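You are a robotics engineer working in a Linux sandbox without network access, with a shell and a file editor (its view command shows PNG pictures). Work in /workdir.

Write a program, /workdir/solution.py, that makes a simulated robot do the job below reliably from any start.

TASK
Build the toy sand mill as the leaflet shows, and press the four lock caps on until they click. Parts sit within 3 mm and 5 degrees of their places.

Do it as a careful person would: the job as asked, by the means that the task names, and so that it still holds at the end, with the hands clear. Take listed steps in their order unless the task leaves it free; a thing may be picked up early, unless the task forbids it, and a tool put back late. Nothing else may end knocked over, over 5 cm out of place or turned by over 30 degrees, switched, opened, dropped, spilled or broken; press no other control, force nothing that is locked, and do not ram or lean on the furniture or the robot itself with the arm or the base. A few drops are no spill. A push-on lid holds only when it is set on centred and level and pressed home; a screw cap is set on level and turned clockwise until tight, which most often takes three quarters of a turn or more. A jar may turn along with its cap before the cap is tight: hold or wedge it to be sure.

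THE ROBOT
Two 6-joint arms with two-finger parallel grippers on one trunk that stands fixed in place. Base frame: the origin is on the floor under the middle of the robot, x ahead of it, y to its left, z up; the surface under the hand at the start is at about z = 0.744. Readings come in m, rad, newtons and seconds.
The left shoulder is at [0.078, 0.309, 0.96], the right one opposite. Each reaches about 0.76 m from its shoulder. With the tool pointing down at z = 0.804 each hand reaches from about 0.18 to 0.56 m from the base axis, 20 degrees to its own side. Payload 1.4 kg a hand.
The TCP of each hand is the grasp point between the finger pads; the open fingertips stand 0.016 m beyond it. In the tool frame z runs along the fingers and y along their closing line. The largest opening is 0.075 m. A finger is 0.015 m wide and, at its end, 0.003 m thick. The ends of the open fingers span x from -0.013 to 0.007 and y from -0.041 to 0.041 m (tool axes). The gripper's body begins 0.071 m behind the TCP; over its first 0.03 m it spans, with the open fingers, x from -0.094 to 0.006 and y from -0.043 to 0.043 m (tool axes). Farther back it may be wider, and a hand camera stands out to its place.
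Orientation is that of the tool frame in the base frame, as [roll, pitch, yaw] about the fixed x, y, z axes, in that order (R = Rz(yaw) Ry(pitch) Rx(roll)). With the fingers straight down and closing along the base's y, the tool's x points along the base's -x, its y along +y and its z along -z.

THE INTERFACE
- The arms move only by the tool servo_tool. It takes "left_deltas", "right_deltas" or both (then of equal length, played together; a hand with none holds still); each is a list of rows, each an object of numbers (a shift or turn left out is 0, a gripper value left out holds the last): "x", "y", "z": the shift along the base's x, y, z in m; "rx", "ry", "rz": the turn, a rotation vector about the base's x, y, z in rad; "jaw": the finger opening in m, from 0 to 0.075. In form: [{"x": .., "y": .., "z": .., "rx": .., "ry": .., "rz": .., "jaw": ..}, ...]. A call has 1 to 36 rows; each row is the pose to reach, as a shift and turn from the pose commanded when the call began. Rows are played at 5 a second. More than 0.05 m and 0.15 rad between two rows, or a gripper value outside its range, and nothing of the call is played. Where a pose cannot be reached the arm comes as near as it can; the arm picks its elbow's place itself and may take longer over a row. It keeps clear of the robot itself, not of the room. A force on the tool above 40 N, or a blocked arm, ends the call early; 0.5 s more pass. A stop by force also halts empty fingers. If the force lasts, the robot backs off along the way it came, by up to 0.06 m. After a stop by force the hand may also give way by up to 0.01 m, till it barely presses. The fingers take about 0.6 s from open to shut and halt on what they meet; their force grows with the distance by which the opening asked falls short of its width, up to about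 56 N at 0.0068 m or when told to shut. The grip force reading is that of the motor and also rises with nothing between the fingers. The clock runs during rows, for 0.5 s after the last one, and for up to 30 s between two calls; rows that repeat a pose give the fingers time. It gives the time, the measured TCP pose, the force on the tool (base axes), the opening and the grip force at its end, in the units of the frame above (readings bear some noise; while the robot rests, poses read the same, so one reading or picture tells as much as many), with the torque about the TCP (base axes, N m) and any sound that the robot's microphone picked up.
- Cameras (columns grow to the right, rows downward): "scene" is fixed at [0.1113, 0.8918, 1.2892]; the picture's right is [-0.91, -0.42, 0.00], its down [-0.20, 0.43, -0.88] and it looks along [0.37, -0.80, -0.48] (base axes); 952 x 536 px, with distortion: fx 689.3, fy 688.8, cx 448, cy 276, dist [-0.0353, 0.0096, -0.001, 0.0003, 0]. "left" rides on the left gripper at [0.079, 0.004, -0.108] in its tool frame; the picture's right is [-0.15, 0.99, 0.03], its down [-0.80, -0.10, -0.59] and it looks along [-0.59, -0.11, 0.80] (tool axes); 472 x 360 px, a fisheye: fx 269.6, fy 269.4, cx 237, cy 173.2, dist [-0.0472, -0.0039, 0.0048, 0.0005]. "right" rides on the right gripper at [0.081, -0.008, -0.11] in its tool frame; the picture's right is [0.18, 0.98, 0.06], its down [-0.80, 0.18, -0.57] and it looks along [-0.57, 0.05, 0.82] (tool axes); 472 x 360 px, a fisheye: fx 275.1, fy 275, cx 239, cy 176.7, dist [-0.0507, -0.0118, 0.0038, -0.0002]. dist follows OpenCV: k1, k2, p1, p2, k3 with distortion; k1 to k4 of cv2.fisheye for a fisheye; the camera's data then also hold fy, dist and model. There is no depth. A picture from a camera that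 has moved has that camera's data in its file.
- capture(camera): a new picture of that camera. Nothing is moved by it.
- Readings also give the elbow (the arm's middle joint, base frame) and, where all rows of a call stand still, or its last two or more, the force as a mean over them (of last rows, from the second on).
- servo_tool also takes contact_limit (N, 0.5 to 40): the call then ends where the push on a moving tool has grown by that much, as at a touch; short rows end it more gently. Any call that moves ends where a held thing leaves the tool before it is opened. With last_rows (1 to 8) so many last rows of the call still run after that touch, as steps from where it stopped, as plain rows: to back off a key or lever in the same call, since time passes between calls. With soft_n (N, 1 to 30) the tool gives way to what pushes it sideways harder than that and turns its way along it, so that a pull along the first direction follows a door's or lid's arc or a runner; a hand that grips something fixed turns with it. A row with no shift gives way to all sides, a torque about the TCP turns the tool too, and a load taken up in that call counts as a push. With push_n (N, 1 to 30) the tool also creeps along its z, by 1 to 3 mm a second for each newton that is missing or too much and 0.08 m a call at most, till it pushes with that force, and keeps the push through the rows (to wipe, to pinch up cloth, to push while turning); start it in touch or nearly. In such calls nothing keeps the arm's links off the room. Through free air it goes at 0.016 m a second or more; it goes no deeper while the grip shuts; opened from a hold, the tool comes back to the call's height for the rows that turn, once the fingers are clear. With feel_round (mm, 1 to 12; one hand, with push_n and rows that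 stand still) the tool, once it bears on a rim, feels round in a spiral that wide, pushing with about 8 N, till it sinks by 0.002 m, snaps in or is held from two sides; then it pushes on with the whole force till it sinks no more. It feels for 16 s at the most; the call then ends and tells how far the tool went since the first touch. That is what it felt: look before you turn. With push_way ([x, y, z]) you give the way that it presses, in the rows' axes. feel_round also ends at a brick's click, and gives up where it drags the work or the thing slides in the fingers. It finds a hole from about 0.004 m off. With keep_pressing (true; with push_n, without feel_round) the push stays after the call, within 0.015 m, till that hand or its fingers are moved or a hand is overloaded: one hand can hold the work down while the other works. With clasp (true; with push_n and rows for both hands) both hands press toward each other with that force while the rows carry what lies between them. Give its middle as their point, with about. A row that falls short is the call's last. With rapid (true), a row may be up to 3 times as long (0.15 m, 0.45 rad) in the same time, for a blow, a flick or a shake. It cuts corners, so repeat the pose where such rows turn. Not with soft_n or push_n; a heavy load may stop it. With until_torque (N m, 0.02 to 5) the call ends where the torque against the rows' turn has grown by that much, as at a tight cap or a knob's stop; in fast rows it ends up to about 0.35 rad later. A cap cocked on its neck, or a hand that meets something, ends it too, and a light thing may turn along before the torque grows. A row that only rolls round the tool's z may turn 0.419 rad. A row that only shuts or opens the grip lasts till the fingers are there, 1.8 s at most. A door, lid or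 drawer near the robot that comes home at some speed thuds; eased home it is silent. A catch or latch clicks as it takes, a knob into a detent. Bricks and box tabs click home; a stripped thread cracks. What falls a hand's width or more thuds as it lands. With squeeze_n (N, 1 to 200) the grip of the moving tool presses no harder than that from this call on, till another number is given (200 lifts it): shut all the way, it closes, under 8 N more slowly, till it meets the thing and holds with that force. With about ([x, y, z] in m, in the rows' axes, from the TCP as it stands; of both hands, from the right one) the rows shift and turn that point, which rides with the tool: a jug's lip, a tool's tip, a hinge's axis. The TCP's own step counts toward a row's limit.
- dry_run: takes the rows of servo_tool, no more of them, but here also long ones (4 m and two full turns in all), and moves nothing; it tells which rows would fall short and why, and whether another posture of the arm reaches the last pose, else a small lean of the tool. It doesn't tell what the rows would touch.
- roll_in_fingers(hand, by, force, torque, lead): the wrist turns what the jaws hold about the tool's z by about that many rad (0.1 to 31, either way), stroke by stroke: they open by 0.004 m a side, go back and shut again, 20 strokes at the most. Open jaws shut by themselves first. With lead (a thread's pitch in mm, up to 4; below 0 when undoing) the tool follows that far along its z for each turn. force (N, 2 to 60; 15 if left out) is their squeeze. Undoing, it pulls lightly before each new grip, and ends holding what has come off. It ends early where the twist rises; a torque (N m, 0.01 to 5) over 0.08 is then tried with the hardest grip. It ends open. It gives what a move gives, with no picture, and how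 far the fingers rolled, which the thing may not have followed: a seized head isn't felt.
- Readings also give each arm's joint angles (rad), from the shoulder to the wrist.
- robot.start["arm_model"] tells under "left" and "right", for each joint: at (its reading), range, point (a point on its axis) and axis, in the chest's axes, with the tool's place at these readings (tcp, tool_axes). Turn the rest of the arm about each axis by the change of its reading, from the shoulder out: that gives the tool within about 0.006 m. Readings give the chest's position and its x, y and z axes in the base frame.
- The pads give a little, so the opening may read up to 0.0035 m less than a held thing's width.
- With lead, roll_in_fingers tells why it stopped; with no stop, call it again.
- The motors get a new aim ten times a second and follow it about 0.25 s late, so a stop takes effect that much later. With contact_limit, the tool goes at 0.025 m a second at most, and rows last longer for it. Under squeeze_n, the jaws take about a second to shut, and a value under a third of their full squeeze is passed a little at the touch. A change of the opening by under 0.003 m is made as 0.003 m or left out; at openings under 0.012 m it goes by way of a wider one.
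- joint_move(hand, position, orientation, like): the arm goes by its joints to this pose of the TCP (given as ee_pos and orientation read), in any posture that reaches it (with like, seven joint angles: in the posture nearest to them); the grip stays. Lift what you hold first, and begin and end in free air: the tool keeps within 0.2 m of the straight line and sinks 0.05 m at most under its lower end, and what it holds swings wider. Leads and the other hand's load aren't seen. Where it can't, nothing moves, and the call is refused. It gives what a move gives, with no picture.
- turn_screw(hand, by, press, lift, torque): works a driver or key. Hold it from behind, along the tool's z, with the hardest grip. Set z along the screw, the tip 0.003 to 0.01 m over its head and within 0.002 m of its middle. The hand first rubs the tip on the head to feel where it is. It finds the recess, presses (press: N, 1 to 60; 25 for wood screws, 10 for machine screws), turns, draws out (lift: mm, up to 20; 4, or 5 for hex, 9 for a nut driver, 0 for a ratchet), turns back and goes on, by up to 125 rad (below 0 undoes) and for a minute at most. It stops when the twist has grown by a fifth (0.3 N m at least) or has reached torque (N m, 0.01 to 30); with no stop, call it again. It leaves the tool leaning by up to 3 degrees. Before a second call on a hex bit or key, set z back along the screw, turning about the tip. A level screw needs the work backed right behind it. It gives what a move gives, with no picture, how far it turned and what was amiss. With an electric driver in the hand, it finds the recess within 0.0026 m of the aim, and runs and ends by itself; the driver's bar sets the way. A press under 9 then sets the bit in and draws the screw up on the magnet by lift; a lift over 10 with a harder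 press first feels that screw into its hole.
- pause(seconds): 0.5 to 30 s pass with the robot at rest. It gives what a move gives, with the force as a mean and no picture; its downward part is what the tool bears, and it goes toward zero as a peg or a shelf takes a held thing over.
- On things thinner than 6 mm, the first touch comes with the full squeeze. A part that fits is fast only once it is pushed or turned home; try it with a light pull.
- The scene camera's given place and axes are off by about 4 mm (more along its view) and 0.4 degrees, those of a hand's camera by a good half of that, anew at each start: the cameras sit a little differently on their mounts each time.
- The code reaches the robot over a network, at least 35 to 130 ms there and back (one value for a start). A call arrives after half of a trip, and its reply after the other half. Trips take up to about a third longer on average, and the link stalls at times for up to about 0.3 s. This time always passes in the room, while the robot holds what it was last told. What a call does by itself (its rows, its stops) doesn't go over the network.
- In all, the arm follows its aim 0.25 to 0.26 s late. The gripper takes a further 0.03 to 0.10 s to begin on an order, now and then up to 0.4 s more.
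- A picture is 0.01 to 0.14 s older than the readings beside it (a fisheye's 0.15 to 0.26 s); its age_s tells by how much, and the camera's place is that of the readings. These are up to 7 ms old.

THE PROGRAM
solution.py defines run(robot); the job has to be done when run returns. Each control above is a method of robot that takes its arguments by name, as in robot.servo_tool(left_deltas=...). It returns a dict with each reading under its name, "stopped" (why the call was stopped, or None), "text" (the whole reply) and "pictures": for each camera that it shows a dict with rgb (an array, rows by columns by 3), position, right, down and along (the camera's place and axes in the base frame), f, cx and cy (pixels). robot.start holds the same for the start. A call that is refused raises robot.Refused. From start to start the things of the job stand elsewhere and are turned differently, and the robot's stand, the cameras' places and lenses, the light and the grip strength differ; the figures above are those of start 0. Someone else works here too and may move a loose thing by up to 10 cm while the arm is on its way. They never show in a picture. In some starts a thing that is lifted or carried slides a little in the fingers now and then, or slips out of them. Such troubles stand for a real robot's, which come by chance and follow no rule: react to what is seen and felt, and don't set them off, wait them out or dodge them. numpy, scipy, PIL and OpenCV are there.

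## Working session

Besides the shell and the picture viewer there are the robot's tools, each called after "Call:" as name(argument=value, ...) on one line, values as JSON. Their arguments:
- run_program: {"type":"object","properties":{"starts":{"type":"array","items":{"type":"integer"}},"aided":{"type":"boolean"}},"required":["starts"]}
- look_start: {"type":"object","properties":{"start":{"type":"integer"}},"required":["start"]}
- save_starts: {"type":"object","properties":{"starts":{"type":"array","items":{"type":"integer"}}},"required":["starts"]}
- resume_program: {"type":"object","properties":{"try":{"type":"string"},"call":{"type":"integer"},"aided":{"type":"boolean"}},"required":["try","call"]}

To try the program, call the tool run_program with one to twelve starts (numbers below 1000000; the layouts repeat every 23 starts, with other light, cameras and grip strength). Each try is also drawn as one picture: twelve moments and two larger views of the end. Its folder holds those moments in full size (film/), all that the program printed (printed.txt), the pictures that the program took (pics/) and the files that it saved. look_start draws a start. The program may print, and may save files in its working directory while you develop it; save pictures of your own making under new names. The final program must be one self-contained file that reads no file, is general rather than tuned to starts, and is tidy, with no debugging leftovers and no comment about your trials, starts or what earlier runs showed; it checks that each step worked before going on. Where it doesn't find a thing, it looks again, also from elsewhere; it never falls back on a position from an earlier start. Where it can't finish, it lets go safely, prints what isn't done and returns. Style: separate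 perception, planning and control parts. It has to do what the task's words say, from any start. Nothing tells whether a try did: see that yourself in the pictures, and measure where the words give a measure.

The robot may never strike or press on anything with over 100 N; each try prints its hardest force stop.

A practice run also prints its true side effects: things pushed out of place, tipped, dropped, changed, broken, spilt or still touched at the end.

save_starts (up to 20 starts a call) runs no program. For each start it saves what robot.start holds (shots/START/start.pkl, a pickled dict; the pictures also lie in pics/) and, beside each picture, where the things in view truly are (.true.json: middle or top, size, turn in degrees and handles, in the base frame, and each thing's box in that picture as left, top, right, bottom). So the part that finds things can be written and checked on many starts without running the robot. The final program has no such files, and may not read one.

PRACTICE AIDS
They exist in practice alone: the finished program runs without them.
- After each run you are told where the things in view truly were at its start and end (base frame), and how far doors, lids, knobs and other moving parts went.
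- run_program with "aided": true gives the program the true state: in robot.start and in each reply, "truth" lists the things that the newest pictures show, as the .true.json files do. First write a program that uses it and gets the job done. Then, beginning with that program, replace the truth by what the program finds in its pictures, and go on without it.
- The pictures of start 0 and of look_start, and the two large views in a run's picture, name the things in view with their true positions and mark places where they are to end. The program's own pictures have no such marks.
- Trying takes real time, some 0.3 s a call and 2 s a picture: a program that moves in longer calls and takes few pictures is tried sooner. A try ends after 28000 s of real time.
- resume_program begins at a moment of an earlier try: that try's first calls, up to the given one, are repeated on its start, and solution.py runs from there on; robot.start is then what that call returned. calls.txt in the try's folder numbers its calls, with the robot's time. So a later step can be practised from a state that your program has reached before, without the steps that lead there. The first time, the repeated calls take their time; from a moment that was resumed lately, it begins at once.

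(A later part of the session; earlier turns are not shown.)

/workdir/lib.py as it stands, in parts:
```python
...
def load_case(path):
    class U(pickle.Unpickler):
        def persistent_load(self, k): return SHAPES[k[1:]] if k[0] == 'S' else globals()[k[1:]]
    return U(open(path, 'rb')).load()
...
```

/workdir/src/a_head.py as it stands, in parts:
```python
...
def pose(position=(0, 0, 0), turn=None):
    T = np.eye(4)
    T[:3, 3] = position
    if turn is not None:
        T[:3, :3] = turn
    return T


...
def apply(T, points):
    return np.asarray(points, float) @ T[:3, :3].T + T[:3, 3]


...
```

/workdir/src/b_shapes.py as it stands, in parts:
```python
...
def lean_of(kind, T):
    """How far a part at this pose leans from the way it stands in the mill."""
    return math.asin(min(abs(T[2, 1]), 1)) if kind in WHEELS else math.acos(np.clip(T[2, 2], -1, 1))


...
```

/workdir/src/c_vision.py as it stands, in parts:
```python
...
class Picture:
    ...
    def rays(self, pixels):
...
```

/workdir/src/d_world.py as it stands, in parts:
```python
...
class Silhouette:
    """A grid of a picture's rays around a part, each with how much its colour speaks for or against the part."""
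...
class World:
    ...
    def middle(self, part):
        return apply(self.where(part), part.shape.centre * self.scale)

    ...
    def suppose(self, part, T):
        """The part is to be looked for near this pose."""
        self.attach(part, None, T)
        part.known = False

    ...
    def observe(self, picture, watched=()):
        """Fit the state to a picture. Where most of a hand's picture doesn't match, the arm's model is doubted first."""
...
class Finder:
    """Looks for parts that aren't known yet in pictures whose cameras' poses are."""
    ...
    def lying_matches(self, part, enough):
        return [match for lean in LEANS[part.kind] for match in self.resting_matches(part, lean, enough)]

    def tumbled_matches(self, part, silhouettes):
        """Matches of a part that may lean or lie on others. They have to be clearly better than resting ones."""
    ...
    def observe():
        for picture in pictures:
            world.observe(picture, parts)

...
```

```bash
cd /workdir && ls && cat final.sh mk.sh && wc -l src/*.py && diff -r src bak/src_022 | head -150
```

```text
__pycache__
att.py
bak
cal.pkl
cal.py
cases.py
cs
d.sh
dat
dev.py
dims.json
ed.py
final.sh
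g.py
gm.py
gz.py
kin.pkl
layouts.pkl
lib.py
mk.sh
mv.sh
o1
o2
o3
o4
p.py
pics
plot.py
r62.sh
runs
shots
solution.py
src
st.py
start0
sv
t1.py
t10.py
t11.py
t12.py
t13.py
t14.py
t15.py
t16.py
t17.py
t18.py
t19.py
t2.py
t20.py
t21.py
t22.py
t23.py
t24.py
t25.py
t26.py
t27.py
t28.py
t29.py
t3.py
t30.py
t31.py
t32.py
t33.py
t34.py
t35.py
t36.py
t37.py
t38.py
t39.py
t4.py
t40.py
t41.py
t42.py
t43.py
t44.py
t45.py
t46.py
t47.py
t48.py
t49.py
t5.py
t50.py
t51.py
t52.py
t53.py
t54.py
t55.py
t56.py
t57.py
t58.py
t6.py
t60.py
t61.py
t62.py
t63.py
t64.py
t65.py
t66.py
t67.py
t68.py
t69.py
t7.py
t70.py
t71.py
t72.py
t73.py
t74.py
t8.py
t80.py
t81.py
t82.py
t83.py
t84.py
t85.py
t86.py
t87.py
t88.py
t89.py
t9.py
t90.py
t91.py
t92.py
t93.py
tools.py
v
#!/bin/bash
# builds the final solution
cat $(ls src/[a-h]_*.py | grep -v dev) | grep -v '# dev$' > solution.py && python3 -m py_compile solution.py && grep -n "dbg\|# dev\|open(\"\|open('" solution.py; wc -l solution.py
#!/bin/bash
# mk.sh dev-tail : builds a dev solution
cat $(ls src/[a-h]_*.py | grep -v dev) src/x_log.py "$@" > solution.py && python3 -m py_compile solution.py
   181 src/a_head.py
   200 src/b_shapes.py
    97 src/b_shapes_dev.py
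   211 src/c_vis_dev.py
   308 src/c_vision.py
   812 src/d_world.py
    19 src/e0.py
    39 src/e1.py
    27 src/e2.py
    51 src/e3.py
   571 src/e_plan.py
   172 src/f_control.py
   493 src/g_task.py
     6 src/h_run.py
    39 src/x_dbg.py
    13 src/x_drop.py
    26 src/x_log.py
    14 src/x_run.py
  3279 total
diff -r src/c_vision.py bak/src_022/c_vision.py
12c12
<            "green": (80, 160, (-0.19, 0.45), 0.48), "purple": (243, 344, (0.4, -0.3), 0.36)}
---
>            "green": (80, 160, (-0.19, 0.45), 0.48), "purple": (250, 350, (0.4, -0.3), 0.36)}
26c26
<         way = -unit(table + [0.05, 0.04])
---
>         way = unit(np.array([0.04, 0.03]) - table)
113c113
<     return None if counts.sum() < (25 if part.built else 10) else bool(counts @ shares >= enough * counts.sum())
---
>     return None if counts.sum() < 10 else bool(counts @ shares >= enough * counts.sum())
diff -r src/d_world.py bak/src_022/d_world.py
593c593
<             scored += [(score[i] - 2 * doubt, spots[i], yaws[i]) for i in peaks
---
>             scored += [(score[i] - doubt, spots[i], yaws[i]) for i in peaks
636,637c636
<         grade = sum(exact) / (len(exact) + 5 + 500 * SHAPES[kind].radius) + 0.1 * hole
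<         return Match(grade, np.mean(shares[len(shares) // 3:]), T)
---
>         return Match(sum(exact) / (len(exact) + 10) + 0.1 * hole, np.mean(shares[len(shares) // 3:]), T)
649c648
<         try_out(self.candidates(part.kind, lean, 6) + [last] * int(abs(lean_of(part.kind, last) - lean) < 0.03))
---
>         try_out(self.candidates(part.kind, lean, 5) + [last] * int(abs(lean_of(part.kind, last) - lean) < 0.03))
diff -r src/g_task.py bak/src_022/g_task.py
305c305
<             astray = np.linalg.norm(arm.miss(home, focus)[:2]) > 0.0035 + 0.00012 * force
---
>             astray = np.linalg.norm(arm.miss(home, focus)[:2]) > 0.004
```

```bash
cd /workdir && sed -n 555,700p src/d_world.py && cat t92.py t93.py
```

```text
        spots, support = spots[support > -0.6], support[support > -0.6]
        support[self.taken(spots, 0.004) | (self.votes(spots, [PAINT[kind]])[0] < 0.3)] = -9
        radius = SHAPES[kind].radius
        around = self.bare_table((spots[:, None, :2] + circle(radius + 0.012, 12)).reshape(-1, 2))
        doubt = np.maximum(0.65 - around.reshape(-1, 12).mean(1), 0)
        if kind == "deck":
            doubt += np.maximum(self.support(spots + 0.09 * EZ, "white") + 0.3, 0)
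        support -= doubt
        for _ in range(5):
            if support.max(initial=-9) < -0.8:
                return
            best = support.argmax()
            support[np.linalg.norm(spots - spots[best], axis=1) < max(0.8 * radius, 0.018)] = -9
            yield spots[best] * [1, 1, 0], doubt[best]

    def candidates(self, kind, lean, count):
        """The most promising poses of a part that rests with this lean."""
        world, shape = self.world, SHAPES[kind]
        rest = pose(turn=rot(EX * lean))
        rest = shifted(rest, -apply(rest, shape.centre * world.scale))
        rest[2, 3] += world.table_height - apply(rest, shape.corners * world.scale)[:, 2].min()
        probes = apply(rest, shape.spread(28, 0.002) * world.scale)
        core = shape.spread(200, 0.002)
        core = apply(rest, core[np.linalg.norm(core - shape.centre, axis=1).argmin()] * world.scale)
        upright = abs(math.sin(lean)) < 0.01
        yaws = [0.0] if kind in ROUND and upright else np.radians(np.arange(0, 180 if upright else 360, 12))
        turned = np.array([probes @ rot(EZ * yaw).T for yaw in yaws])
        grid = level(np.array(list(itertools.product(range(-2, 3), repeat=2))), 0)
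        scored = []
        for spot, doubt in self.hot_spots(kind, core[2]):
            spots = np.tile(spot, (len(yaws), 1))
            for step in np.array([0.3, 0.15, 0.06]) * min(shape.radius, 0.055):
                points = spots[:, None, None] + step * grid[:, None] + turned[:, None]
                score = self.support(points.reshape(-1, 3), PAINT[kind]).reshape(points.shape[:3]).mean(2)
                spots = spots + step * grid[(score - 0.001 * (grid ** 2).sum(1)).argmax(1)]
            score = score.max(1)
            peaks = np.flatnonzero(score >= ndimage.maximum_filter1d(score, 5, mode="wrap"))
            peaks = peaks[np.argsort(-score[peaks])[:2]]
            scored += [(score[i] - 2 * doubt, spots[i], yaws[i]) for i in peaks
                       if score[i] > -0.4 and self.taken(spots[i] + turned[i], 0.0).mean() < 0.2]
        return [pose(spot, rot(EZ * yaw)) @ rest for _, spot, yaw in sorted(scored, key=lambda s: -s[0])[:count]]

    def taken(self, points, margin):
        return clearances(self.world, self.world.known(), points, margin + 0.001) < margin

    def views(self, kind, T):
        """The pictures that show most of a part at this pose, each with its view of the room and the other bodies."""
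        scale, scene, views = self.world.scale, self.world.scene(), []
        for picture, robot in zip(self.pictures, self.robot_bodies):
            if picture.inside(picture.locate(apply(T, [SHAPES[kind].centre])))[0]:
                eye = inverse(picture.camera)
                others = [(part.kind, eye @ place, scale) for part, place in scene] + robot
                views.append((len(Outline(picture, [(kind, eye @ T, scale)] + others, [0]).body), picture, eye, others))
        return [view[1:] for view in sorted(views, key=lambda view: -view[0])[:4] if view[0] >= 8]

    def refine(self, kind, T, freedom):
        """Move a pose onto the edges, which may lie a little aside in each picture as a whole. Its share of matched
        edges tells whether there is such a part; the finer grade tells similar poses apart."""
        scale, views = self.world.scale, self.views(kind, T)
        for reach in (9.0, 5.0, 3.0, 3.0):
            H, g, matched, exact = np.diag([1e3] * 3 + [5.0] * 3)[freedom][:, freedom], 0, [], []
            for picture, eye, others in views:
                bodies = [(kind, eye @ T, scale)] + others
                outline = Outline(picture, bodies, [0])
                outline.seek(picture, bodies, reach)
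                residual, slopes, weight, good = outline.equations(0, eye @ T, scale, -0.18, reach / 3.6)
                slopes = slopes[:, :6] @ adjoint(eye @ pose(T[:3, 3]))[:, freedom]
                aside, rest = np.c_[outline.normal, np.full(len(good), 0.3)], np.c_[slopes, residual]
                rest -= aside @ np.linalg.solve(aside.T * weight @ aside + 2 * np.eye(3), aside.T * weight @ rest)
                H, g = H + slopes.T * weight @ rest[:, :-1], g + slopes.T * weight @ rest[:, -1]
                matched.append(good)
                exact += list(outline.weight / (1 + (rest[:, -1] / (0.5 + outline.vague)) ** 2))
            shares = sorted(good.sum() / max(len(good), 1) for good in matched)
            if sum(shares) <= 0.3 * len(shares):
                return None
            T = moved(T, -np.linalg.solve(H, g) @ np.eye(6)[freedom])
        probes = apply(T, SHAPES[kind].spread(28, 0.002) * scale)
        buried = self.taken(probes, -0.001) | (probes[:, 2] < self.world.table_height - 0.002)
        if sum(map(np.sum, matched)) < self.least_edges or buried.mean() > 0.05:
            return None
        hole = sum(hole_evidence(picture, T) for picture, _, _ in views) if kind == "cap" else 0.0
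        grade = sum(exact) / (len(exact) + 5 + 500 * SHAPES[kind].radius) + 0.1 * hole
        return Match(grade, np.mean(shares[len(shares) // 3:]), T)

    def resting_matches(self, part, lean, enough):
        """Matches of a part that rests on the table with this lean, until one has a large enough share."""
        matches = []

        def try_out(poses):
            for T in poses:
                if all(match.share <= enough for match in matches):
                    matches.extend(filter(None, [self.refine(part.kind, T, self.ON_TABLE)]))

        last = self.world.resting(part, self.world.where(part))
        try_out(self.candidates(part.kind, lean, 6) + [last] * int(abs(lean_of(part.kind, last) - lean) < 0.03))
        T = best_pose(matches, 0.4)
        if T is not None and (part.kind not in ROUND or abs(T[2, 2]) < 0.99):
            centre = apply(T, part.shape.centre * self.world.scale)
            yaws = np.radians(np.arange(22.5, 180 if T[2, 2] > 0.99 else 360, 22.5))
            try_out(pose(centre, rot(EZ * yaw)) @ shifted(T, -centre) for yaw in yaws)
        return matches

    def lying_matches(self, part, enough):
        return [match for lean in LEANS[part.kind] for match in self.resting_matches(part, lean, enough)]

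    def tumbled_matches(self, part, silhouettes):
        """Matches of a part that may lean or lie on others. They have to be clearly better than resting ones."""
        poses = tumbled_poses(self.world, part, silhouettes)
        for count in (6, 3, 3):
            matches = filter(None, (self.refine(part.kind, T, self.ANYHOW) for T in poses))
            matches = sorted(matches, key=lambda match: -match.grade)[:count]
            poses = [match.T for match in matches]
        return [match._replace(grade=match.grade - 0.07) for match in matches]


def best_pose(matches, least_share):
    matches = [match for match in matches if match.share > least_share]
    return max(matches, key=lambda match: match.grade).T if matches else None


def hole_evidence(picture, T):
    """From -0.5 to 1: whether the hole of a cap at this pose shows darker than the rim on all sides of it."""
    if unit(apply(inverse(T), picture.camera[:3, 3]))[2] > -0.3:
        return 0.0
    rings = [picture.locate(apply(T, level(circle(radius * MM, 8), 0))) for radius in (0.5 * PIN_RADIUS, CAP_RADIUS - 2)]
    hole, rim = np.log(picture.sample(np.array(rings)).max(2) + 8)
    return np.clip(2 * (np.median(rim) - np.median(hole)) - 0.5, -0.5, 1)


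def tumbled_poses(world, part, silhouettes):
    """Unlike poses, turned any way, in which a part covers its colour: the survivors of rounds of random changes."""
    rng, shape, table = world.rng, part.shape, world.table_height
    probes = (shape.spread(64, 0.002) - shape.centre) * world.scale
    votes = lambda points: sum(silhouette.votes(points) for silhouette in silhouettes) - 2.0 * (points[:, 2] < table)
    spots = world.middle(part) * [1, 1, 0] + rng.uniform([-0.13, -0.13, table], [0.13, 0.13, table + 0.24], (200000, 3))
    spots = spots[np.argsort(spots[:, 2] - votes(spots))[:200]]
    turns = Rotation.from_quat(rng.normal(size=(4000, 4))).as_matrix()
    centres = rng.choice(spots, len(turns)) - np.einsum("nij,nj->ni", turns, rng.choice(probes, len(turns)))
    for survivors in np.geomspace(2000, 32, 24).astype(int):
        brood = max(4000 // len(turns), 2)
        steps = rng.normal(size=(len(turns), brood, 6)) * rng.uniform(0.1, 1, (len(turns), brood, 1)) ** 2
        steps[:, 0] = 0
        centres = centres[:, None] + 0.15 * shape.radius * steps[..., :3]
        turns = Rotation.from_rotvec(0.3 * steps[..., 3:].reshape(-1, 3)).as_matrix().reshape(-1, brood, 3, 3) @ turns[:, None]
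        points = centres[:, :, None] + probes @ turns.swapaxes(2, 3)
        score = votes(points.reshape(-1, 3)).reshape(points.shape[:3]).mean(2)
from lib import *
for f in sorted(glob.glob('cs/*.pkl')):
    w,part,pics,t=load_case(f);w.rng=np.random.default_rng(0);part.known=False
    if t is None and '022' not in f: continue
    # aim as the hands did
    A=[(p.camera[:3,3],p.camera[:3,:3]@p.rays(np.array([p.middle+[0,-60]]))[0]) for p in pics if p.name!='scene']
    M=sum(np.eye(3)-np.outer(d,d) for o,d in A)+np.diag([0,0,.05]);c=np.linalg.solve(M,sum((np.eye(3)-np.outer(d,d))@o for o,d in A)+[0,0,.05*w.table_height])
    if np.linalg.norm(w.middle(part)-c)>.06: w.suppose(part,pose(c))
    S=[]
    for p in pics: w.observe(p);S.append(Silhouette(w,p,part,.12,170))
    fd=Finder(w,pics,12);T=best_pose(fd.lying_matches(part,1.)+fd.tumbled_matches(part,S),.62)
    m=None if T is None else apply(T,part.shape.centre)
    print(f[3:-4].replace('_start','_'),'none' if T is None else '%s lean %d'%((np.round(m*100).astype(int)) if t is None else 'near' if np.linalg.norm(m-t['centre'])<.02 else 'FAR',round(np.degrees(lean_of(part.kind,T))/10)*10),t and t['tilt'],flush=True)
from lib import *
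for f in sorted(glob.glob('cs/'+sys.argv[1]+'.pkl')):
    w,part,pics,t=load_case(f);w.rng=np.random.default_rng(0);part.known=False
    if t is None and '022' not in f: continue
    # aim as the hands did
    A=[(p.camera[:3,3],p.camera[:3,:3]@p.rays(np.array([p.middle+[0,-60]]))[0]) for p in pics if p.name!='scene']
    M=sum(np.eye(3)-np.outer(d,d) for o,d in A)+np.diag([0,0,.05]);c=np.linalg.solve(M,sum((np.eye(3)-np.outer(d,d))@o for o,d in A)+[0,0,.05*w.table_height])
    if np.linalg.norm(w.middle(part)-c)>.06: w.suppose(part,pose(c))
    S=[]
    for p in pics: w.observe(p);S.append(Silhouette(w,p,part,.12,170))
    fd=Finder(w,pics,12);MM_=fd.lying_matches(part,1.)+fd.tumbled_matches(part,S);T=best_pose(MM_,.62)
    m=None if T is None else apply(T,part.shape.centre)
    print(f[3:-4].replace('_start','_'),'none' if T is None else '%s lean %d'%((np.round(m*100).astype(int)) if t is None else 'near' if np.linalg.norm(m-t['centre'])<.02 else 'FAR',round(np.degrees(lean_of(part.kind,T))/10)*10),t and t['tilt'],flush=True)
    for m in sorted(MM_,key=lambda m:-m.grade)[:1]:
        print('    %.2f %.2f'%m[:2],(apply(m.T,part.shape.centre)*100).round(),[(p.name[0],len(Outline(p,[(part.kind,e@m.T,w.scale)]+o,[0]).body)) for p,e,o in fd.views(part.kind,m.T)],'low %.0f'%(1000*(apply(m.T,part.shape.corners*w.scale)[:,2].min()-w.table_height)))
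```

```bash
cd /workdir && sed -n 1,125p src/c_vision.py
```

```text
# ======================================================================================
# Perception: pictures, colours and edges
# ======================================================================================

PAINT = {"base": "blue", "short": "red", "sieve": "red", "small": "orange", "tall": "green", "big": "yellow",
         "hopper": "yellow", "cap": "purple", "deck": "white"}
# Range of hue in degrees, the chroma that a paint departs toward from the table top's, and by how much.
COLOURS = {"blue": (195, 246, (-0.41, -0.33), 0.75), "red": (-25, 26, (0.68, 0.08), 0.48),
           "orange": (0, 37, (0.6, 0.22), 0.38), "yellow": (27, 66, (0.47, 0.49), 0.38),
           "green": (80, 160, (-0.19, 0.45), 0.48), "purple": (243, 344, (0.4, -0.3), 0.36)}
USUAL_TABLE = np.array([0.2, 0.16])


def chroma(rgb):
    """Hue and saturation as a point in the plane."""
    r, g, b = rgb[..., 0], rgb[..., 1], rgb[..., 2]
    top = np.maximum(np.maximum(r, g), b) + 6
    return np.stack([(r - (g + b) / 2) / top, (g - b) * 0.866 / top], -1)


def likeness(colours, paint, table):
    """How much chroma values look like a paint rather than like the table, from 0 to 1."""
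    if paint == "white":
        way = -unit(table + [0.05, 0.04])
        near = np.clip((0.24 - np.linalg.norm(colours - (table + 0.18 * way), axis=-1)) / 0.08, 0, 1)
        return near * np.clip(((colours - table) @ way - 0.05) / 0.06, 0, 1)
    low, high, toward, contrast = COLOURS[paint]
    hue = np.degrees(np.arctan2(colours[..., 1], colours[..., 0]))
    inside = (high - low) / 2 - np.abs(wrap(hue - (low + high) / 2, 360))
    strength = (colours - table) @ unit(toward - table) / contrast
    return np.clip(0.5 + inside / 8, 0, 1) * np.clip((strength - 0.3) / 0.4, 0, 1)


class Picture:
    """A picture, its lens, and the arms' postures when it was taken."""

    def __init__(self, name, data, postures):
        self.name, self.postures = name, dict(postures)
        self.rgb = np.ascontiguousarray(data["rgb"])
        self.height, self.width = self.rgb.shape[:2]
        self.focal = np.array([data["f"], data.get("fy", data["f"])], float)
        self.middle = np.array([data["cx"], data["cy"]], float)
        self.dist = np.array(data.get("dist", np.zeros(5)), float)
        self.fisheye = data.get("model") == "fisheye"
        u, _, vt = np.linalg.svd(np.array([data["right"], data["down"], data["along"]], float).T)
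        self.stated = self.camera = pose(data["position"], u @ vt)
        self.table = USUAL_TABLE
        self.matches = {}

    def project(self, points):
        k = self.dist
        if self.fisheye:
            r = np.hypot(points[:, 0], points[:, 1]) + 1e-12
            angle = np.arctan2(r, points[:, 2])
            a = np.minimum(angle, 1.3) ** 2
            flat = points[:, :2] * (angle * (1 + a * (k[0] + a * (k[1] + a * (k[2] + a * k[3])))) / r)[:, None]
        else:
            x, y = (points[:, :2] / np.maximum(points[:, 2:], 1e-3)).T
            a = np.minimum(x * x + y * y, 1.5)
            gain = 1 + a * (k[0] + a * (k[1] + a * k[4]))
            flat = np.c_[x * gain + 2 * k[2] * x * y + k[3] * (a + 2 * x * x),
                         y * gain + k[2] * (a + 2 * y * y) + 2 * k[3] * x * y]
        return flat * self.focal + self.middle

    def rays(self, pixels):
        flat = (np.asarray(pixels, float) - self.middle) / self.focal
        k = self.dist
        if self.fisheye:
            r = np.hypot(flat[:, 0], flat[:, 1]) + 1e-12
            angle = r
            for _ in range(6):
                a = np.minimum(angle, 1.3) ** 2
                angle = r / (1 + a * (k[0] + a * (k[1] + a * (k[2] + a * k[3]))))
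            return np.c_[flat * (np.sin(angle) / r)[:, None], np.cos(angle)]
        guess = np.c_[flat, np.ones(len(flat))]
        for _ in range(4):
            guess[:, :2] += flat - (self.project(guess) - self.middle) / self.focal
        return unit(guess)

    def locate(self, points):
        """Pixels of points in the room."""
        return self.project(apply(inverse(self.camera), points))

    def inside(self, pixels, margin=3):
        u, v = pixels[..., 0], pixels[..., 1]
        ok = (u > margin) & (v > margin) & (u < self.width - 1 - margin) & (v < self.height - 1 - margin)
        if self.fisheye:
            ok &= np.hypot(u - self.middle[0], v - self.middle[1]) < 0.94 * self.focal[0] - margin
        return ok

    def sample(self, pixels):
        return cv2.remap(self.rgb, pixels.astype(np.float32), None, cv2.INTER_LINEAR,
                         borderMode=cv2.BORDER_REPLICATE).astype(np.float32)

    def table_tint(self, spot):
        """The chroma of the table top around a spot on it, or None if too little of it shows."""
        pixels = self.locate(spot + level(np.vstack([circle(r, 60) for r in np.arange(0.08, 0.22, 0.015)]), 0))
        rgb = self.sample(pixels[None])[0][self.inside(pixels)]
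        colours = chroma(rgb)
        plausible = (np.linalg.norm(colours - USUAL_TABLE, axis=1) < 0.19) & (rgb.max(1) > 100)
        return np.median(colours[plausible], 0) if plausible.sum() > 60 else None


def shown(pictures, part):
    """True or False where pictures tell whether a part is where it is believed to be, else None.
    Parts of the mill hide each other, so for them one good view is enough."""
    counts, shares = np.array([picture.matches.get(part, (0, 0.0)) for picture in pictures]).T
    enough = 0.42 if part.faint else 0.55
    if part.built and np.any((counts >= 15) & (shares >= enough)):
        return True
    return None if counts.sum() < (25 if part.built else 10) else bool(counts @ shares >= enough * counts.sum())


def landmarks(picture):
    """The share of the standing parts' edges that a picture matches, and how many separate things match."""
    matches = [(part, count, share) for part, (count, share) in picture.matches.items() if part.holder not in HANDS]
    total = sum(count for _, count, _ in matches)
    things = {part.holder or part for part, count, share in matches if count >= 10 and share > 0.6}
    return sum(count * share for _, count, share in matches) / total if total >= 30 else 1.0, len(things)


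def first_hits(bodies, rays):
    """Index of and distance to the nearest body on each ray. A body is (kind, pose in the camera, scale)."""
```

```bash
cd /workdir && ls cs | wc -l && grep -n "tumbled_matches\|lying_matches" src/*.py && sed -n 1,135p src/g_task.py
```

```text
153
src/d_world.py:657:    def lying_matches(self, part, enough):
src/d_world.py:660:    def tumbled_matches(self, part, silhouettes):
src/g_task.py:106:        T = best_pose(finder.lying_matches(part, 1.0) + finder.tumbled_matches(part, silhouettes), 0.62)
src/g_task.py:116:        matches = Finder(self.world, pictures, self.FEWEST_EDGES).lying_matches(part, 0.9)


# ======================================================================================
# The job: looking around
# ======================================================================================

class Scout:
    """Takes the cameras where they are needed, with one arm over the table at a time."""

    # Azimuth toward the robot's middle, reach, tilt and height of the tool.
    SURVEY = ((0.1, 0.26, 0.1, 0.24), (0.75, 0.28, 0.15, 0.24), (0.65, 0.42, 0.6, 0.24), (0.1, 0.4, 0.6, 0.24),
              (-0.5, 0.38, 0.5, 0.24))
    SEARCH = [(azimuth, reach, tilt, 0.29) for azimuth in (-1.0, -0.45, 0.1, 0.65, 1.1)
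              for reach, tilt in ((0.22, 0.2), (0.44, 0.65))][:-1]
    PARKED = (-1.8, 0.185, 0.25, 0.3)
    FEWEST_EDGES = 12

    def __init__(self, rig):
        self.rig, self.world = rig, rig.world
        self.parked, self.absences = set(), collections.Counter()

    def lookout(self, hand, azimuth, reach, tilt, height):
        yaw = rot(EZ * azimuth * (-1 if hand == "left" else 1))
        position = self.rig.arms[hand].kin.origin * [1, 1, 0] + yaw @ [reach, 0, self.world.table_height + height]
        return pose(position, yaw @ rot(EY * (math.pi - tilt)))

    def go(self, hand, lookout):
        arm = self.rig.arms[hand]
        arm.travel_to(arm.kin.inverse(self.lookout(hand, *lookout)), WIDEST)

    def park(self, hand):
        if hand not in self.parked:
            self.go(hand, self.PARKED)
            self.parked.add(hand)

    def take_arm(self, hand):
        self.park(HANDS[hand == "left"])
        self.parked.discard(hand)
        return self.rig.arms[hand]

    def snap_from(self, hand, lookout):
        self.take_arm(hand)
        self.go(hand, lookout)
        return self.rig.snap(hand)

    def near_views(self, spot, distance, openly):
        """A hand's picture of a spot and one of the scene; then the same from another side."""
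        for hand, T in viewpoints(self.world, spot, distance, self.parked, openly):
            self.take_arm(hand).travel(T, WIDEST)
            yield [self.rig.snap(hand), self.rig.snap("scene")]

    def survey(self):
        """Map the parts and calibrate the arms. Gives the spots of the table top."""
        world, rig = self.world, self.rig
        pictures = list(rig.first_pictures)
        for lookouts in (self.SURVEY, self.SEARCH):
            pictures += [self.snap_from(hand, lookout) for hand in HANDS for lookout in lookouts]
            self.park(HANDS[-1])
            pictures.insert(0, rig.snap("scene"))
            make_map(world, pictures)
            for picture in pictures: dbg_picture(rig, picture, [])  # dev
            dbg("missing", [p.kind for p in world.parts if not p.known], "scale %.4f" % world.scale)  # dev
            if world.base.known:
                return Finder(world, pictures).table_top()
        raise Setback("the mill base isn't to be seen")

    def watch(self, cameras, parts):
        """Update the world from new pictures, and make sure that these parts are there."""
        pictures = [self.rig.snap(camera) for camera in cameras]
        lost = next(track(self.world, pictures, parts), None)
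        for picture in pictures: dbg_picture(self.rig, picture, parts)  # dev
        for part, (count, share) in pictures[0].matches.items():
            if part.holder is None and not part.built and count >= 20:
                self.absences[part] = (self.absences[part] + 1) * (share < 0.15)
                part.known = self.absences[part] < 2
                if not part.known: dbg("   ABSENT", part.kind)  # dev
        if lost is not None:
            lost.known = False
            raise Setback(f"the {NAMES[lost.kind]} isn't where it was")

    def review(self, parts):
        """Look from two sides at where these parts were last. Gives those that aren't there."""
        world, verdicts = self.world, {part: [None if part.known else False] for part in parts}
        watched = [part for part in parts if part is world.base or not part.known]
        for part in watched:
            part.known = True
        spots = np.array([world.where(part)[:3, 3] for part in parts])
        for pictures in self.near_views((spots.mean(0) + spots[spots[:, 2].argmax()]) / 2 + 0.01 * EZ, 0.15, False):
            list(track(world, pictures, watched))
            for picture in pictures: dbg_picture(self.rig, picture, parts)  # dev
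            for part in parts:
                verdicts[part].append(shown(pictures, part))
        return [part for part in parts if False in verdicts[part] and True not in verdicts[part]]

    def examine(self, part, distance, pictures):
        """Look for a part near where it is supposed to be, however it lies. Adds to the pictures."""
        world, silhouettes = self.world, []
        near = [picture for pair in self.near_views(world.middle(part), distance, True) for picture in pair]
        dbg("   looking for", part.kind, world.middle(part) * 1000, distance)  # dev
        pictures += near
        part.known = False
        for picture in near:
            world.observe(picture)
            silhouettes.append(Silhouette(world, picture, part, 0.12, 170))
        finder = Finder(world, near or pictures, self.FEWEST_EDGES)
        T = best_pose(finder.lying_matches(part, 1.0) + finder.tumbled_matches(part, silhouettes), 0.62)
        if T is not None:
            world.discover(part, T)
            for picture in near:
                world.observe(picture, [part])
        for picture in near: dbg_picture(self.rig, picture, [part])  # dev
        dbg("   examined", part.kind, part.known, world.middle(part) * 1000, "lean %.0f" % np.degrees(lean_of(part.kind, world.where(part))), dbg_true(self, part))  # dev

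    def spy(self, part, pictures, ruled_out):
        """Look for a part on the table in pictures from afar, away from some spots."""
        matches = Finder(self.world, pictures, self.FEWEST_EDGES).lying_matches(part, 0.9)
        T = best_pose([match for match in matches
                       if all(np.linalg.norm(match.T[:3, 3] - spot) > 0.05 for spot in ruled_out)], 0.55)
        if T is not None:
            self.world.discover(part, T)

    def search(self, part):
        """Look for a lost part where it last was, on the mill, and then from ever more places.
        What is found is looked at closely."""
        world, pictures, ruled_out = self.world, [self.rig.snap("scene")], []
        world.observe(pictures[0])
        last, lookouts, self.absences[part] = world.where(part), list(itertools.product(HANDS, self.SEARCH)), 0

        def detour(hand, lookout):
            aim = apply(self.lookout(hand, *lookout), [-0.05, 0, 0.3])
            return np.linalg.norm((aim - last[:3, 3])[:2]) + 0.15 * (hand in self.parked)

        self.examine(part, 0.13, pictures)
        if not part.known and world.base.known:
            world.suppose(part, pose(np.mean([world.middle(other) for other in world.known() if other.built], 0)))
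```

```bash
cd /workdir && cat > t94.py <<'EOF'
from lib import *
import pickle
out=[]
fs=sorted(glob.glob('cs/*.pkl'))[int(sys.argv[1])::2]
for f in fs:
    w,part,pics,t=load_case(f);w.rng=np.random.default_rng(0);part.known=False
    if t is None and '022' not in f: continue
    A=[(p.camera[:3,3],p.camera[:3,:3]@p.rays(np.array([p.middle+[0,-60]]))[0]) for p in pics if p.name!='scene']
    M=sum(np.eye(3)-np.outer(d,d) for o,d in A)+np.diag([0,0,.05]);c=np.linalg.solve(M,sum((np.eye(3)-np.outer(d,d))@o for o,d in A)+[0,0,.05*w.table_height])
    if np.linalg.norm(w.middle(part)-c)>.06: w.suppose(part,pose(c))
    S=[]
    for p in pics: w.observe(p);S.append(Silhouette(w,p,part,.12,170))
    fd=Finder(w,pics,12)
    s=f[3:-4].replace('_start','_')+' tilt %s'%(t and t['tilt'])
    for nm,ms in (('L',fd.lying_matches(part,1.)),('T',fd.tumbled_matches(part,S))):
        ms=[m for m in ms if m.share>.62]
        if not ms: s+=' | %s -'%nm;continue
        m=max(ms,key=lambda m:m.grade);c_=apply(m.T,part.shape.centre)
        s+=' | %s %.2f %.2f %s lean %d low %.0f'%(nm,m.grade,m.share,'?' if t is None else 'near' if np.linalg.norm(c_-t['centre'])<.02 else 'FAR',np.degrees(lean_of(part.kind,m.T)),1000*(apply(m.T,part.shape.corners*w.scale)[:,2].min()-w.table_height))
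    print(s,flush=True)
EOF
(OMP_NUM_THREADS=1 python3 t94.py 0 > o1 2>&1 &) ; OMP_NUM_THREADS=1 timeout 560 python3 t94.py 1 > o2 2>&1; cat o1 o2 | sort
```

```text
big_014_28_129 tilt 0 | L 0.60 0.96 near lean 0 low 0 | T 0.52 0.96 near lean 0 low -1
big_014_28_135 tilt 0 | L 0.57 0.96 near lean 0 low 0 | T 0.49 0.89 near lean 0 low -1
big_014_34_129 tilt 0 | L 0.63 0.96 near lean 0 low 0 | T 0.56 0.95 near lean 0 low -1
big_015_54_123 tilt 0 | L 0.59 0.87 near lean 0 low 0 | T 0.51 0.83 near lean 0 low 0
big_015_54_129 tilt 0 | L 0.58 0.89 near lean 0 low 0 | T 0.50 0.90 near lean 0 low -1
big_016_1_156 tilt 104 | L - | T 0.47 0.94 near lean 11 low 27
big_016_1_205 tilt 104 | L - | T 0.47 0.92 near lean 11 low 27
big_016_6_95 tilt 0 | L 0.53 0.89 near lean 0 low 0 | T 0.47 0.91 near lean 0 low -1
big_020_13_124 tilt 90 | L 0.62 0.93 near lean 0 low 0 | T 0.54 0.93 near lean 0 low -0
big_020_13_130 tilt 90 | L 0.63 0.92 near lean 0 low 0 | T 0.56 0.92 near lean 0 low -0
big_020_13_163 tilt 0 | L 0.66 0.93 near lean 0 low 0 | T 0.59 0.93 near lean 0 low -0
big_020_13_169 tilt 0 | L 0.59 0.93 near lean 0 low 0 | T 0.54 0.94 near lean 0 low -0
big_020_13_190 tilt 135 | L 0.52 0.93 near lean 0 low 0 | T 0.47 0.92 near lean 0 low -1
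big_020_13_196 tilt 135 | L 0.53 0.92 near lean 0 low 0 | T 0.46 0.95 near lean 0 low -1
big_020_13_79 tilt 0 | L 0.52 0.94 near lean 0 low 0 | T 0.49 0.96 near lean 1 low -1
big_020_13_85 tilt 0 | L 0.50 0.87 near lean 0 low -0 | T 0.44 0.86 near lean 0 low -0
big_022_137_77 tilt None | L 0.59 0.97 ? lean 0 low 0 | T 0.53 0.96 ? lean 0 low -0
big_022_137_83 tilt None | L 0.55 0.95 ? lean 0 low 0 | T 0.47 0.93 ? lean 0 low -1
cap_014_28_434 tilt 0 | L 0.80 1.00 near lean 0 low 0 | T 0.73 1.00 near lean 1 low -0
cap_014_38_297 tilt 0 | L 0.72 1.00 near lean 0 low 0 | T 0.66 1.00 near lean 0 low 0
cap_015_28_277 tilt 0 | L 0.78 1.00 near lean 0 low 0 | T 0.73 1.00 near lean 1 low -1
cap_016_3_331 tilt 0 | L 0.14 0.62 FAR lean 90 low -0 | T 0.56 1.00 near lean 10 low 10
cap_016_3_380 tilt 0 | L - | T 0.57 0.98 near lean 12 low 10
cap_016_3_443 tilt 180 | L 0.90 1.00 near lean 180 low -0 | T 0.91 1.00 near lean 178 low 0
cap_016_3_483 tilt 180 | L 0.96 1.00 near lean 180 low 0 | T 0.94 1.00 near lean 178 low 0
cap_016_3_496 tilt 180 | L 1.00 1.00 near lean 180 low 0 | T 0.98 1.00 near lean 179 low 0
cap_016_3_515 tilt 180 | L 0.94 1.00 near lean 180 low 0 | T 0.95 1.00 near lean 179 low 0
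cap_016_3_535 tilt 120 | L 1.02 1.00 near lean 119 low 0 | T 0.96 1.00 near lean 118 low -1
cap_016_3_555 tilt 120 | L 0.89 1.00 near lean 119 low 0 | T 0.84 1.00 near lean 120 low -1
cap_016_3_588 tilt 90 | L 0.96 1.00 near lean 90 low 0 | T 0.91 1.00 near lean 86 low -1
cap_016_3_613 tilt 0 | L 1.06 1.00 FAR lean 90 low 0 | T 0.98 1.00 FAR lean 87 low -1
cap_016_3_635 tilt 0 | L 0.80 1.00 near lean 0 low 0 | T 0.74 1.00 near lean 1 low -0
cap_016_4_343 tilt 180 | L 0.79 1.00 near lean 180 low 0 | T 0.77 1.00 near lean 178 low 0
cap_016_4_534 tilt 90 | L 0.74 1.00 near lean 90 low 0 | T 0.70 1.00 near lean 86 low -1
cap_016_4_713 tilt 90 | L 0.50 1.00 FAR lean 119 low 0 | T -
cap_016_4_721 tilt 90 | L - | T 0.44 1.00 FAR lean 89 low 13
cap_016_4_770 tilt 90 | L 0.48 1.00 FAR lean 119 low -0 | T -
cap_016_4_780 tilt 90 | L 0.48 1.00 FAR lean 119 low 0 | T -
cap_016_4_807 tilt 90 | L 0.46 1.00 near lean 0 low 0 | T 0.44 1.00 near lean 90 low 8
cap_016_4_947 tilt 90 | L 0.61 1.00 near lean 90 low 0 | T 0.54 1.00 near lean 88 low -0
cap_016_6_238 tilt 0 | L 0.75 1.00 near lean 0 low 0 | T 0.69 1.00 near lean 1 low -0
cap_016_9_309 tilt 0 | L 0.72 1.00 near lean 0 low 0 | T 0.67 1.00 near lean 1 low -0
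cap_016_9_339 tilt 0 | L 0.75 1.00 near lean 0 low 0 | T 0.68 1.00 near lean 2 low -0
cap_016_9_368 tilt 180 | L 0.37 0.88 FAR lean 90 low 0 | T 0.30 0.89 FAR lean 93 low 21
cap_016_9_419 tilt 180 | L 0.62 1.00 near lean 180 low -0 | T 0.61 1.00 near lean 175 low -0
cap_016_9_427 tilt 180 | L 0.76 1.00 near lean 180 low 0 | T 0.71 1.00 near lean 174 low -0
cap_016_9_535 tilt 90 | L 0.70 1.00 near lean 90 low 0 | T 0.66 1.00 near lean 88 low -1
cap_016_9_554 tilt 90 | L 0.74 1.00 near lean 90 low 0 | T 0.70 1.00 near lean 83 low -1
cap_016_9_560 tilt 90 | L 0.74 1.00 near lean 90 low 0 | T 0.68 1.00 near lean 88 low -1
cap_016_9_583 tilt 90 | L 0.68 1.00 near lean 90 low 0 | T 0.63 1.00 near lean 87 low -1
cap_016_9_605 tilt 0 | L 0.73 1.00 near lean 0 low 0 | T 0.67 1.00 near lean 2 low -1
cap_020_10_372 tilt 180 | L 0.85 1.00 near lean 180 low 0 | T 0.80 1.00 near lean 178 low -0
cap_020_10_378 tilt 180 | L 0.76 1.00 near lean 180 low 0 | T 0.69 1.00 near lean 177 low 0
cap_020_10_401 tilt 90 | L 0.85 1.00 near lean 90 low 0 | T 0.83 1.00 near lean 93 low -1
cap_020_10_407 tilt 90 | L 0.85 1.00 near lean 90 low 0 | T 0.82 1.00 near lean 92 low -1
cap_020_10_430 tilt 0 | L 0.82 1.00 near lean 0 low 0 | T 0.76 1.00 near lean 1 low -0
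cap_020_10_436 tilt 0 | L 0.78 1.00 near lean 0 low 0 | T 0.72 1.00 near lean 0 low -1
cap_020_10_493 tilt 1 | L - | T -
cap_020_10_548 tilt 1 | L - | T -
cap_020_12_393 tilt 90 | L - | T 0.23 1.00 FAR lean 176 low 183
cap_020_12_403 tilt 90 | L 0.62 1.00 near lean 90 low 0 | T -
cap_020_12_430 tilt 90 | L 0.84 1.00 near lean 90 low 0 | T 0.78 1.00 near lean 89 low -1
cap_020_12_436 tilt 90 | L 0.75 1.00 near lean 90 low 0 | T 0.71 1.00 near lean 87 low -1
cap_020_12_451 tilt 90 | L 0.77 1.00 near lean 89 low 0 | T 0.72 1.00 near lean 87 low -1
cap_020_12_457 tilt 90 | L 0.73 0.99 near lean 89 low 0 | T 0.69 0.99 near lean 87 low -1
cap_020_12_483 tilt 90 | L 0.60 1.00 near lean 90 low -0 | T -
cap_020_12_492 tilt 90 | L 0.72 1.00 near lean 90 low 0 | T 0.73 0.97 near lean 90 low -1
cap_020_12_515 tilt 90 | L 0.81 1.00 near lean 91 low 0 | T 0.78 1.00 near lean 87 low -1
cap_020_12_521 tilt 90 | L 0.84 1.00 near lean 90 low 0 | T 0.81 1.00 near lean 86 low -1
cap_020_12_546 tilt 0 | L 0.72 1.00 near lean 0 low 0 | T 0.66 1.00 near lean 0 low -0
cap_020_12_552 tilt 0 | L 0.74 1.00 near lean 0 low 0 | T 0.67 1.00 near lean 0 low -0
cap_020_4_316 tilt 90 | L 0.89 1.00 near lean 90 low 0 | T 0.83 1.00 near lean 90 low -4
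cap_020_4_323 tilt 90 | L 1.09 1.00 near lean 90 low 0 | T 1.04 1.00 near lean 88 low -1
cap_020_4_345 tilt 0 | L 0.79 1.00 near lean 0 low 0 | T 0.73 1.00 near lean 1 low -0
cap_020_4_351 tilt 0 | L 0.79 1.00 near lean 0 low 0 | T 0.73 1.00 near lean 0 low -0
cap_020_4_420 tilt 90 | L 0.71 1.00 near lean 90 low 0 | T 0.66 1.00 near lean 93 low -1
cap_020_4_426 tilt 90 | L 0.81 1.00 near lean 90 low 0 | T 0.76 1.00 near lean 89 low -1
cap_020_4_451 tilt 90 | L 0.78 1.00 near lean 90 low 0 | T 0.74 1.00 near lean 88 low -1
cap_020_4_457 tilt 90 | L 0.81 1.00 near lean 90 low 0 | T 0.80 1.00 near lean 86 low -1
cap_020_4_481 tilt 180 | L 0.87 1.00 near lean 180 low 0 | T 0.79 1.00 near lean 178 low 0
cap_020_4_487 tilt 180 | L 0.84 1.00 near lean 180 low 0 | T 0.77 1.00 near lean 178 low 0
cap_020_4_507 tilt 90 | L 0.94 1.00 near lean 90 low 0 | T 0.89 1.00 near lean 91 low -1
cap_020_4_513 tilt 90 | L 0.95 1.00 near lean 90 low 0 | T 0.96 1.00 near lean 91 low -1
cap_020_4_541 tilt 0 | L 0.78 1.00 near lean 0 low 0 | T 0.73 1.00 near lean 1 low -1
cap_020_4_551 tilt 0 | L 0.78 1.00 near lean 0 low 0 | T 0.72 1.00 near lean 1 low -1
cap_022_142_247 tilt None | L 0.78 1.00 ? lean 0 low 0 | T 0.72 1.00 ? lean 3 low -1
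cap_022_142_253 tilt None | L 0.79 1.00 ? lean 0 low 0 | T 0.73 1.00 ? lean 1 low -1
deck_016_9_262 tilt 0 | L 0.75 1.00 near lean 0 low 0 | T 0.40 1.00 FAR lean 95 low 61
deck_020_10_252 tilt 0 | L - | T -
deck_020_10_258 tilt 0 | L - | T 0.29 0.62 FAR lean 32 low 17
deck_020_10_268 tilt 0 | L - | T -
deck_020_12_197 tilt 0 | L 0.77 1.00 near lean 0 low 0 | T 0.29 0.73 FAR lean 53 low 58
deck_020_12_203 tilt 0 | L 0.79 1.00 near lean 0 low 0 | T 0.27 1.00 FAR lean 48 low 3
deck_020_12_230 tilt 8 | L - | T 0.21 0.80 FAR lean 34 low 19
deck_020_12_239 tilt 8 | L - | T 0.28 0.81 near lean 15 low 3
deck_020_12_251 tilt 8 | L - | T 0.70 1.00 near lean 7 low -0
deck_020_12_260 tilt 8 | L - | T 0.22 0.82 FAR lean 65 low 7
deck_020_12_267 tilt 8 | L - | T 0.26 0.74 FAR lean 126 low 27
deck_020_12_273 tilt 8 | L - | T 0.36 0.91 near lean 8 low -3
deck_020_12_288 tilt 8 | L - | T 0.71 1.00 near lean 7 low -0
deck_020_12_294 tilt 8 | L - | T 0.70 1.00 near lean 7 low -0
deck_022_131_49 tilt None | L 0.65 0.96 ? lean 0 low 0 | T 0.44 0.90 ? lean 3 low -2
deck_022_131_55 tilt None | L 0.66 0.97 ? lean 0 low -0 | T 0.60 0.98 ? lean 0 low -0
deck_022_142_203 tilt None | L 0.68 0.92 ? lean 0 low 0 | T -
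deck_022_142_209 tilt None | L - | T 0.57 0.91 ? lean 0 low -0
deck_022_142_28 tilt None | L 0.62 0.90 ? lean 0 low 0 | T 0.41 1.00 ? lean 111 low -16
deck_022_142_35 tilt None | L - | T -
hopper_015_54_435 tilt 68 | L 0.56 0.97 near lean 68 low 0 | T 0.52 0.98 near lean 68 low 1
hopper_015_54_441 tilt 68 | L 0.55 0.94 near lean 68 low 0 | T 0.51 0.93 near lean 68 low -0
hopper_015_54_464 tilt 0 | L 0.59 0.94 near lean 0 low 0 | T 0.51 0.98 near lean 0 low 0
hopper_020_13_230 tilt 0 | L 0.56 0.95 near lean 0 low 0 | T 0.49 0.96 near lean 0 low -0
hopper_020_13_236 tilt 0 | L 0.52 0.97 near lean 0 low 0 | T 0.45 0.96 near lean 1 low -1
short_014_28_50 tilt 90 | L 0.73 0.95 near lean 90 low -0 | T 0.67 0.94 near lean 90 low 0
short_016_0_123 tilt 90 | L - | T 0.64 0.98 near lean 90 low 12
short_016_0_73 tilt 90 | L - | T 0.68 1.00 near lean 89 low 11
short_016_1_74 tilt 90 | L 0.69 0.98 near lean 90 low 0 | T 0.62 0.96 near lean 89 low 0
short_016_2_120 tilt 90 | L - | T 0.63 0.94 near lean 89 low -0
short_016_2_69 tilt 90 | L - | T 0.61 0.94 near lean 89 low -0
short_016_7_79 tilt 90 | L 0.67 0.96 near lean 90 low 0 | T 0.61 0.96 near lean 90 low 0
short_016_7_85 tilt 90 | L 0.68 0.96 near lean 90 low 0 | T 0.63 0.96 near lean 90 low -0
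short_016_7_92 tilt 90 | L 0.70 0.96 near lean 90 low 0 | T 0.63 0.96 near lean 90 low 0
sieve_020_12_656 tilt 0 | L 0.84 1.00 near lean 0 low 0 | T 0.77 1.00 near lean 0 low -0
sieve_020_12_662 tilt 0 | L 0.82 1.00 near lean 0 low 0 | T 0.76 1.00 near lean 0 low 0
small_015_28_215 tilt 45 | L 0.60 0.95 near lean 0 low 0 | T 0.56 0.96 near lean 0 low -1
small_015_34_225 tilt 0 | L 0.62 0.97 near lean 0 low 0 | T 0.56 0.99 near lean 0 low -1
small_015_34_234 tilt 0 | L 0.58 0.94 near lean 0 low 0 | T 0.50 0.99 near lean 0 low -1
small_015_34_240 tilt 0 | L 0.58 0.94 near lean 0 low 0 | T 0.50 0.91 near lean 0 low -0
small_015_80_237 tilt 0 | L 0.58 0.92 near lean 0 low 0 | T 0.51 0.96 near lean 0 low -1
small_016_3_170 tilt 125 | L 0.43 0.86 near lean 35 low 0 | T 0.38 0.91 near lean 37 low -1
small_016_3_177 tilt 125 | L 0.53 0.86 near lean 35 low 0 | T 0.52 0.90 near lean 36 low -0
small_016_4_180 tilt 135 | L 0.65 0.96 near lean 0 low 0 | T 0.58 0.99 near lean 0 low -1
small_016_4_186 tilt 135 | L 0.66 0.98 near lean 0 low 0 | T 0.61 0.97 near lean 0 low -0
small_020_10_202 tilt 0 | L 0.57 0.95 near lean 0 low 0 | T -
small_020_10_208 tilt 0 | L 0.62 0.94 near lean 0 low 0 | T 0.58 0.98 near lean 0 low -1
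tall_016_9_144 tilt 90 | L 0.67 0.95 near lean 90 low -0 | T 0.60 0.95 near lean 90 low 0
tall_020_13_150 tilt 86 | L - | T 0.58 0.91 near lean 86 low 0
tall_020_13_156 tilt 86 | L 0.34 0.66 near lean 90 low 0 | T 0.60 0.91 near lean 86 low 0
tall_020_13_256 tilt 90 | L 0.71 0.97 near lean 90 low 0 | T 0.64 0.97 near lean 89 low 0
tall_020_13_262 tilt 90 | L 0.70 0.97 near lean 90 low 0 | T 0.62 0.97 near lean 89 low -0
tall_020_13_283 tilt 90 | L 0.70 0.95 near lean 90 low 0 | T 0.63 0.95 near lean 89 low -0
tall_020_13_289 tilt 90 | L 0.69 0.95 near lean 90 low 0 | T 0.62 0.95 near lean 89 low -0
tall_020_13_310 tilt 90 | L 0.64 0.91 near lean 90 low 0 | T 0.58 0.91 near lean 89 low -0
tall_020_13_316 tilt 90 | L 0.65 0.92 near lean 90 low 0 | T 0.58 0.92 near lean 89 low -0
tall_020_13_337 tilt 90 | L 0.71 0.97 near lean 90 low 0 | T 0.64 0.96 near lean 89 low 0
tall_020_13_343 tilt 90 | L 0.70 0.96 near lean 90 low 0 | T 0.64 0.96 near lean 89 low 0
tall_020_13_364 tilt 90 | L 0.70 0.93 near lean 90 low 0 | T 0.63 0.93 near lean 90 low 0
tall_020_13_370 tilt 90 | L 0.69 0.92 near lean 90 low 0 | T 0.65 0.94 near lean 90 low 1
```

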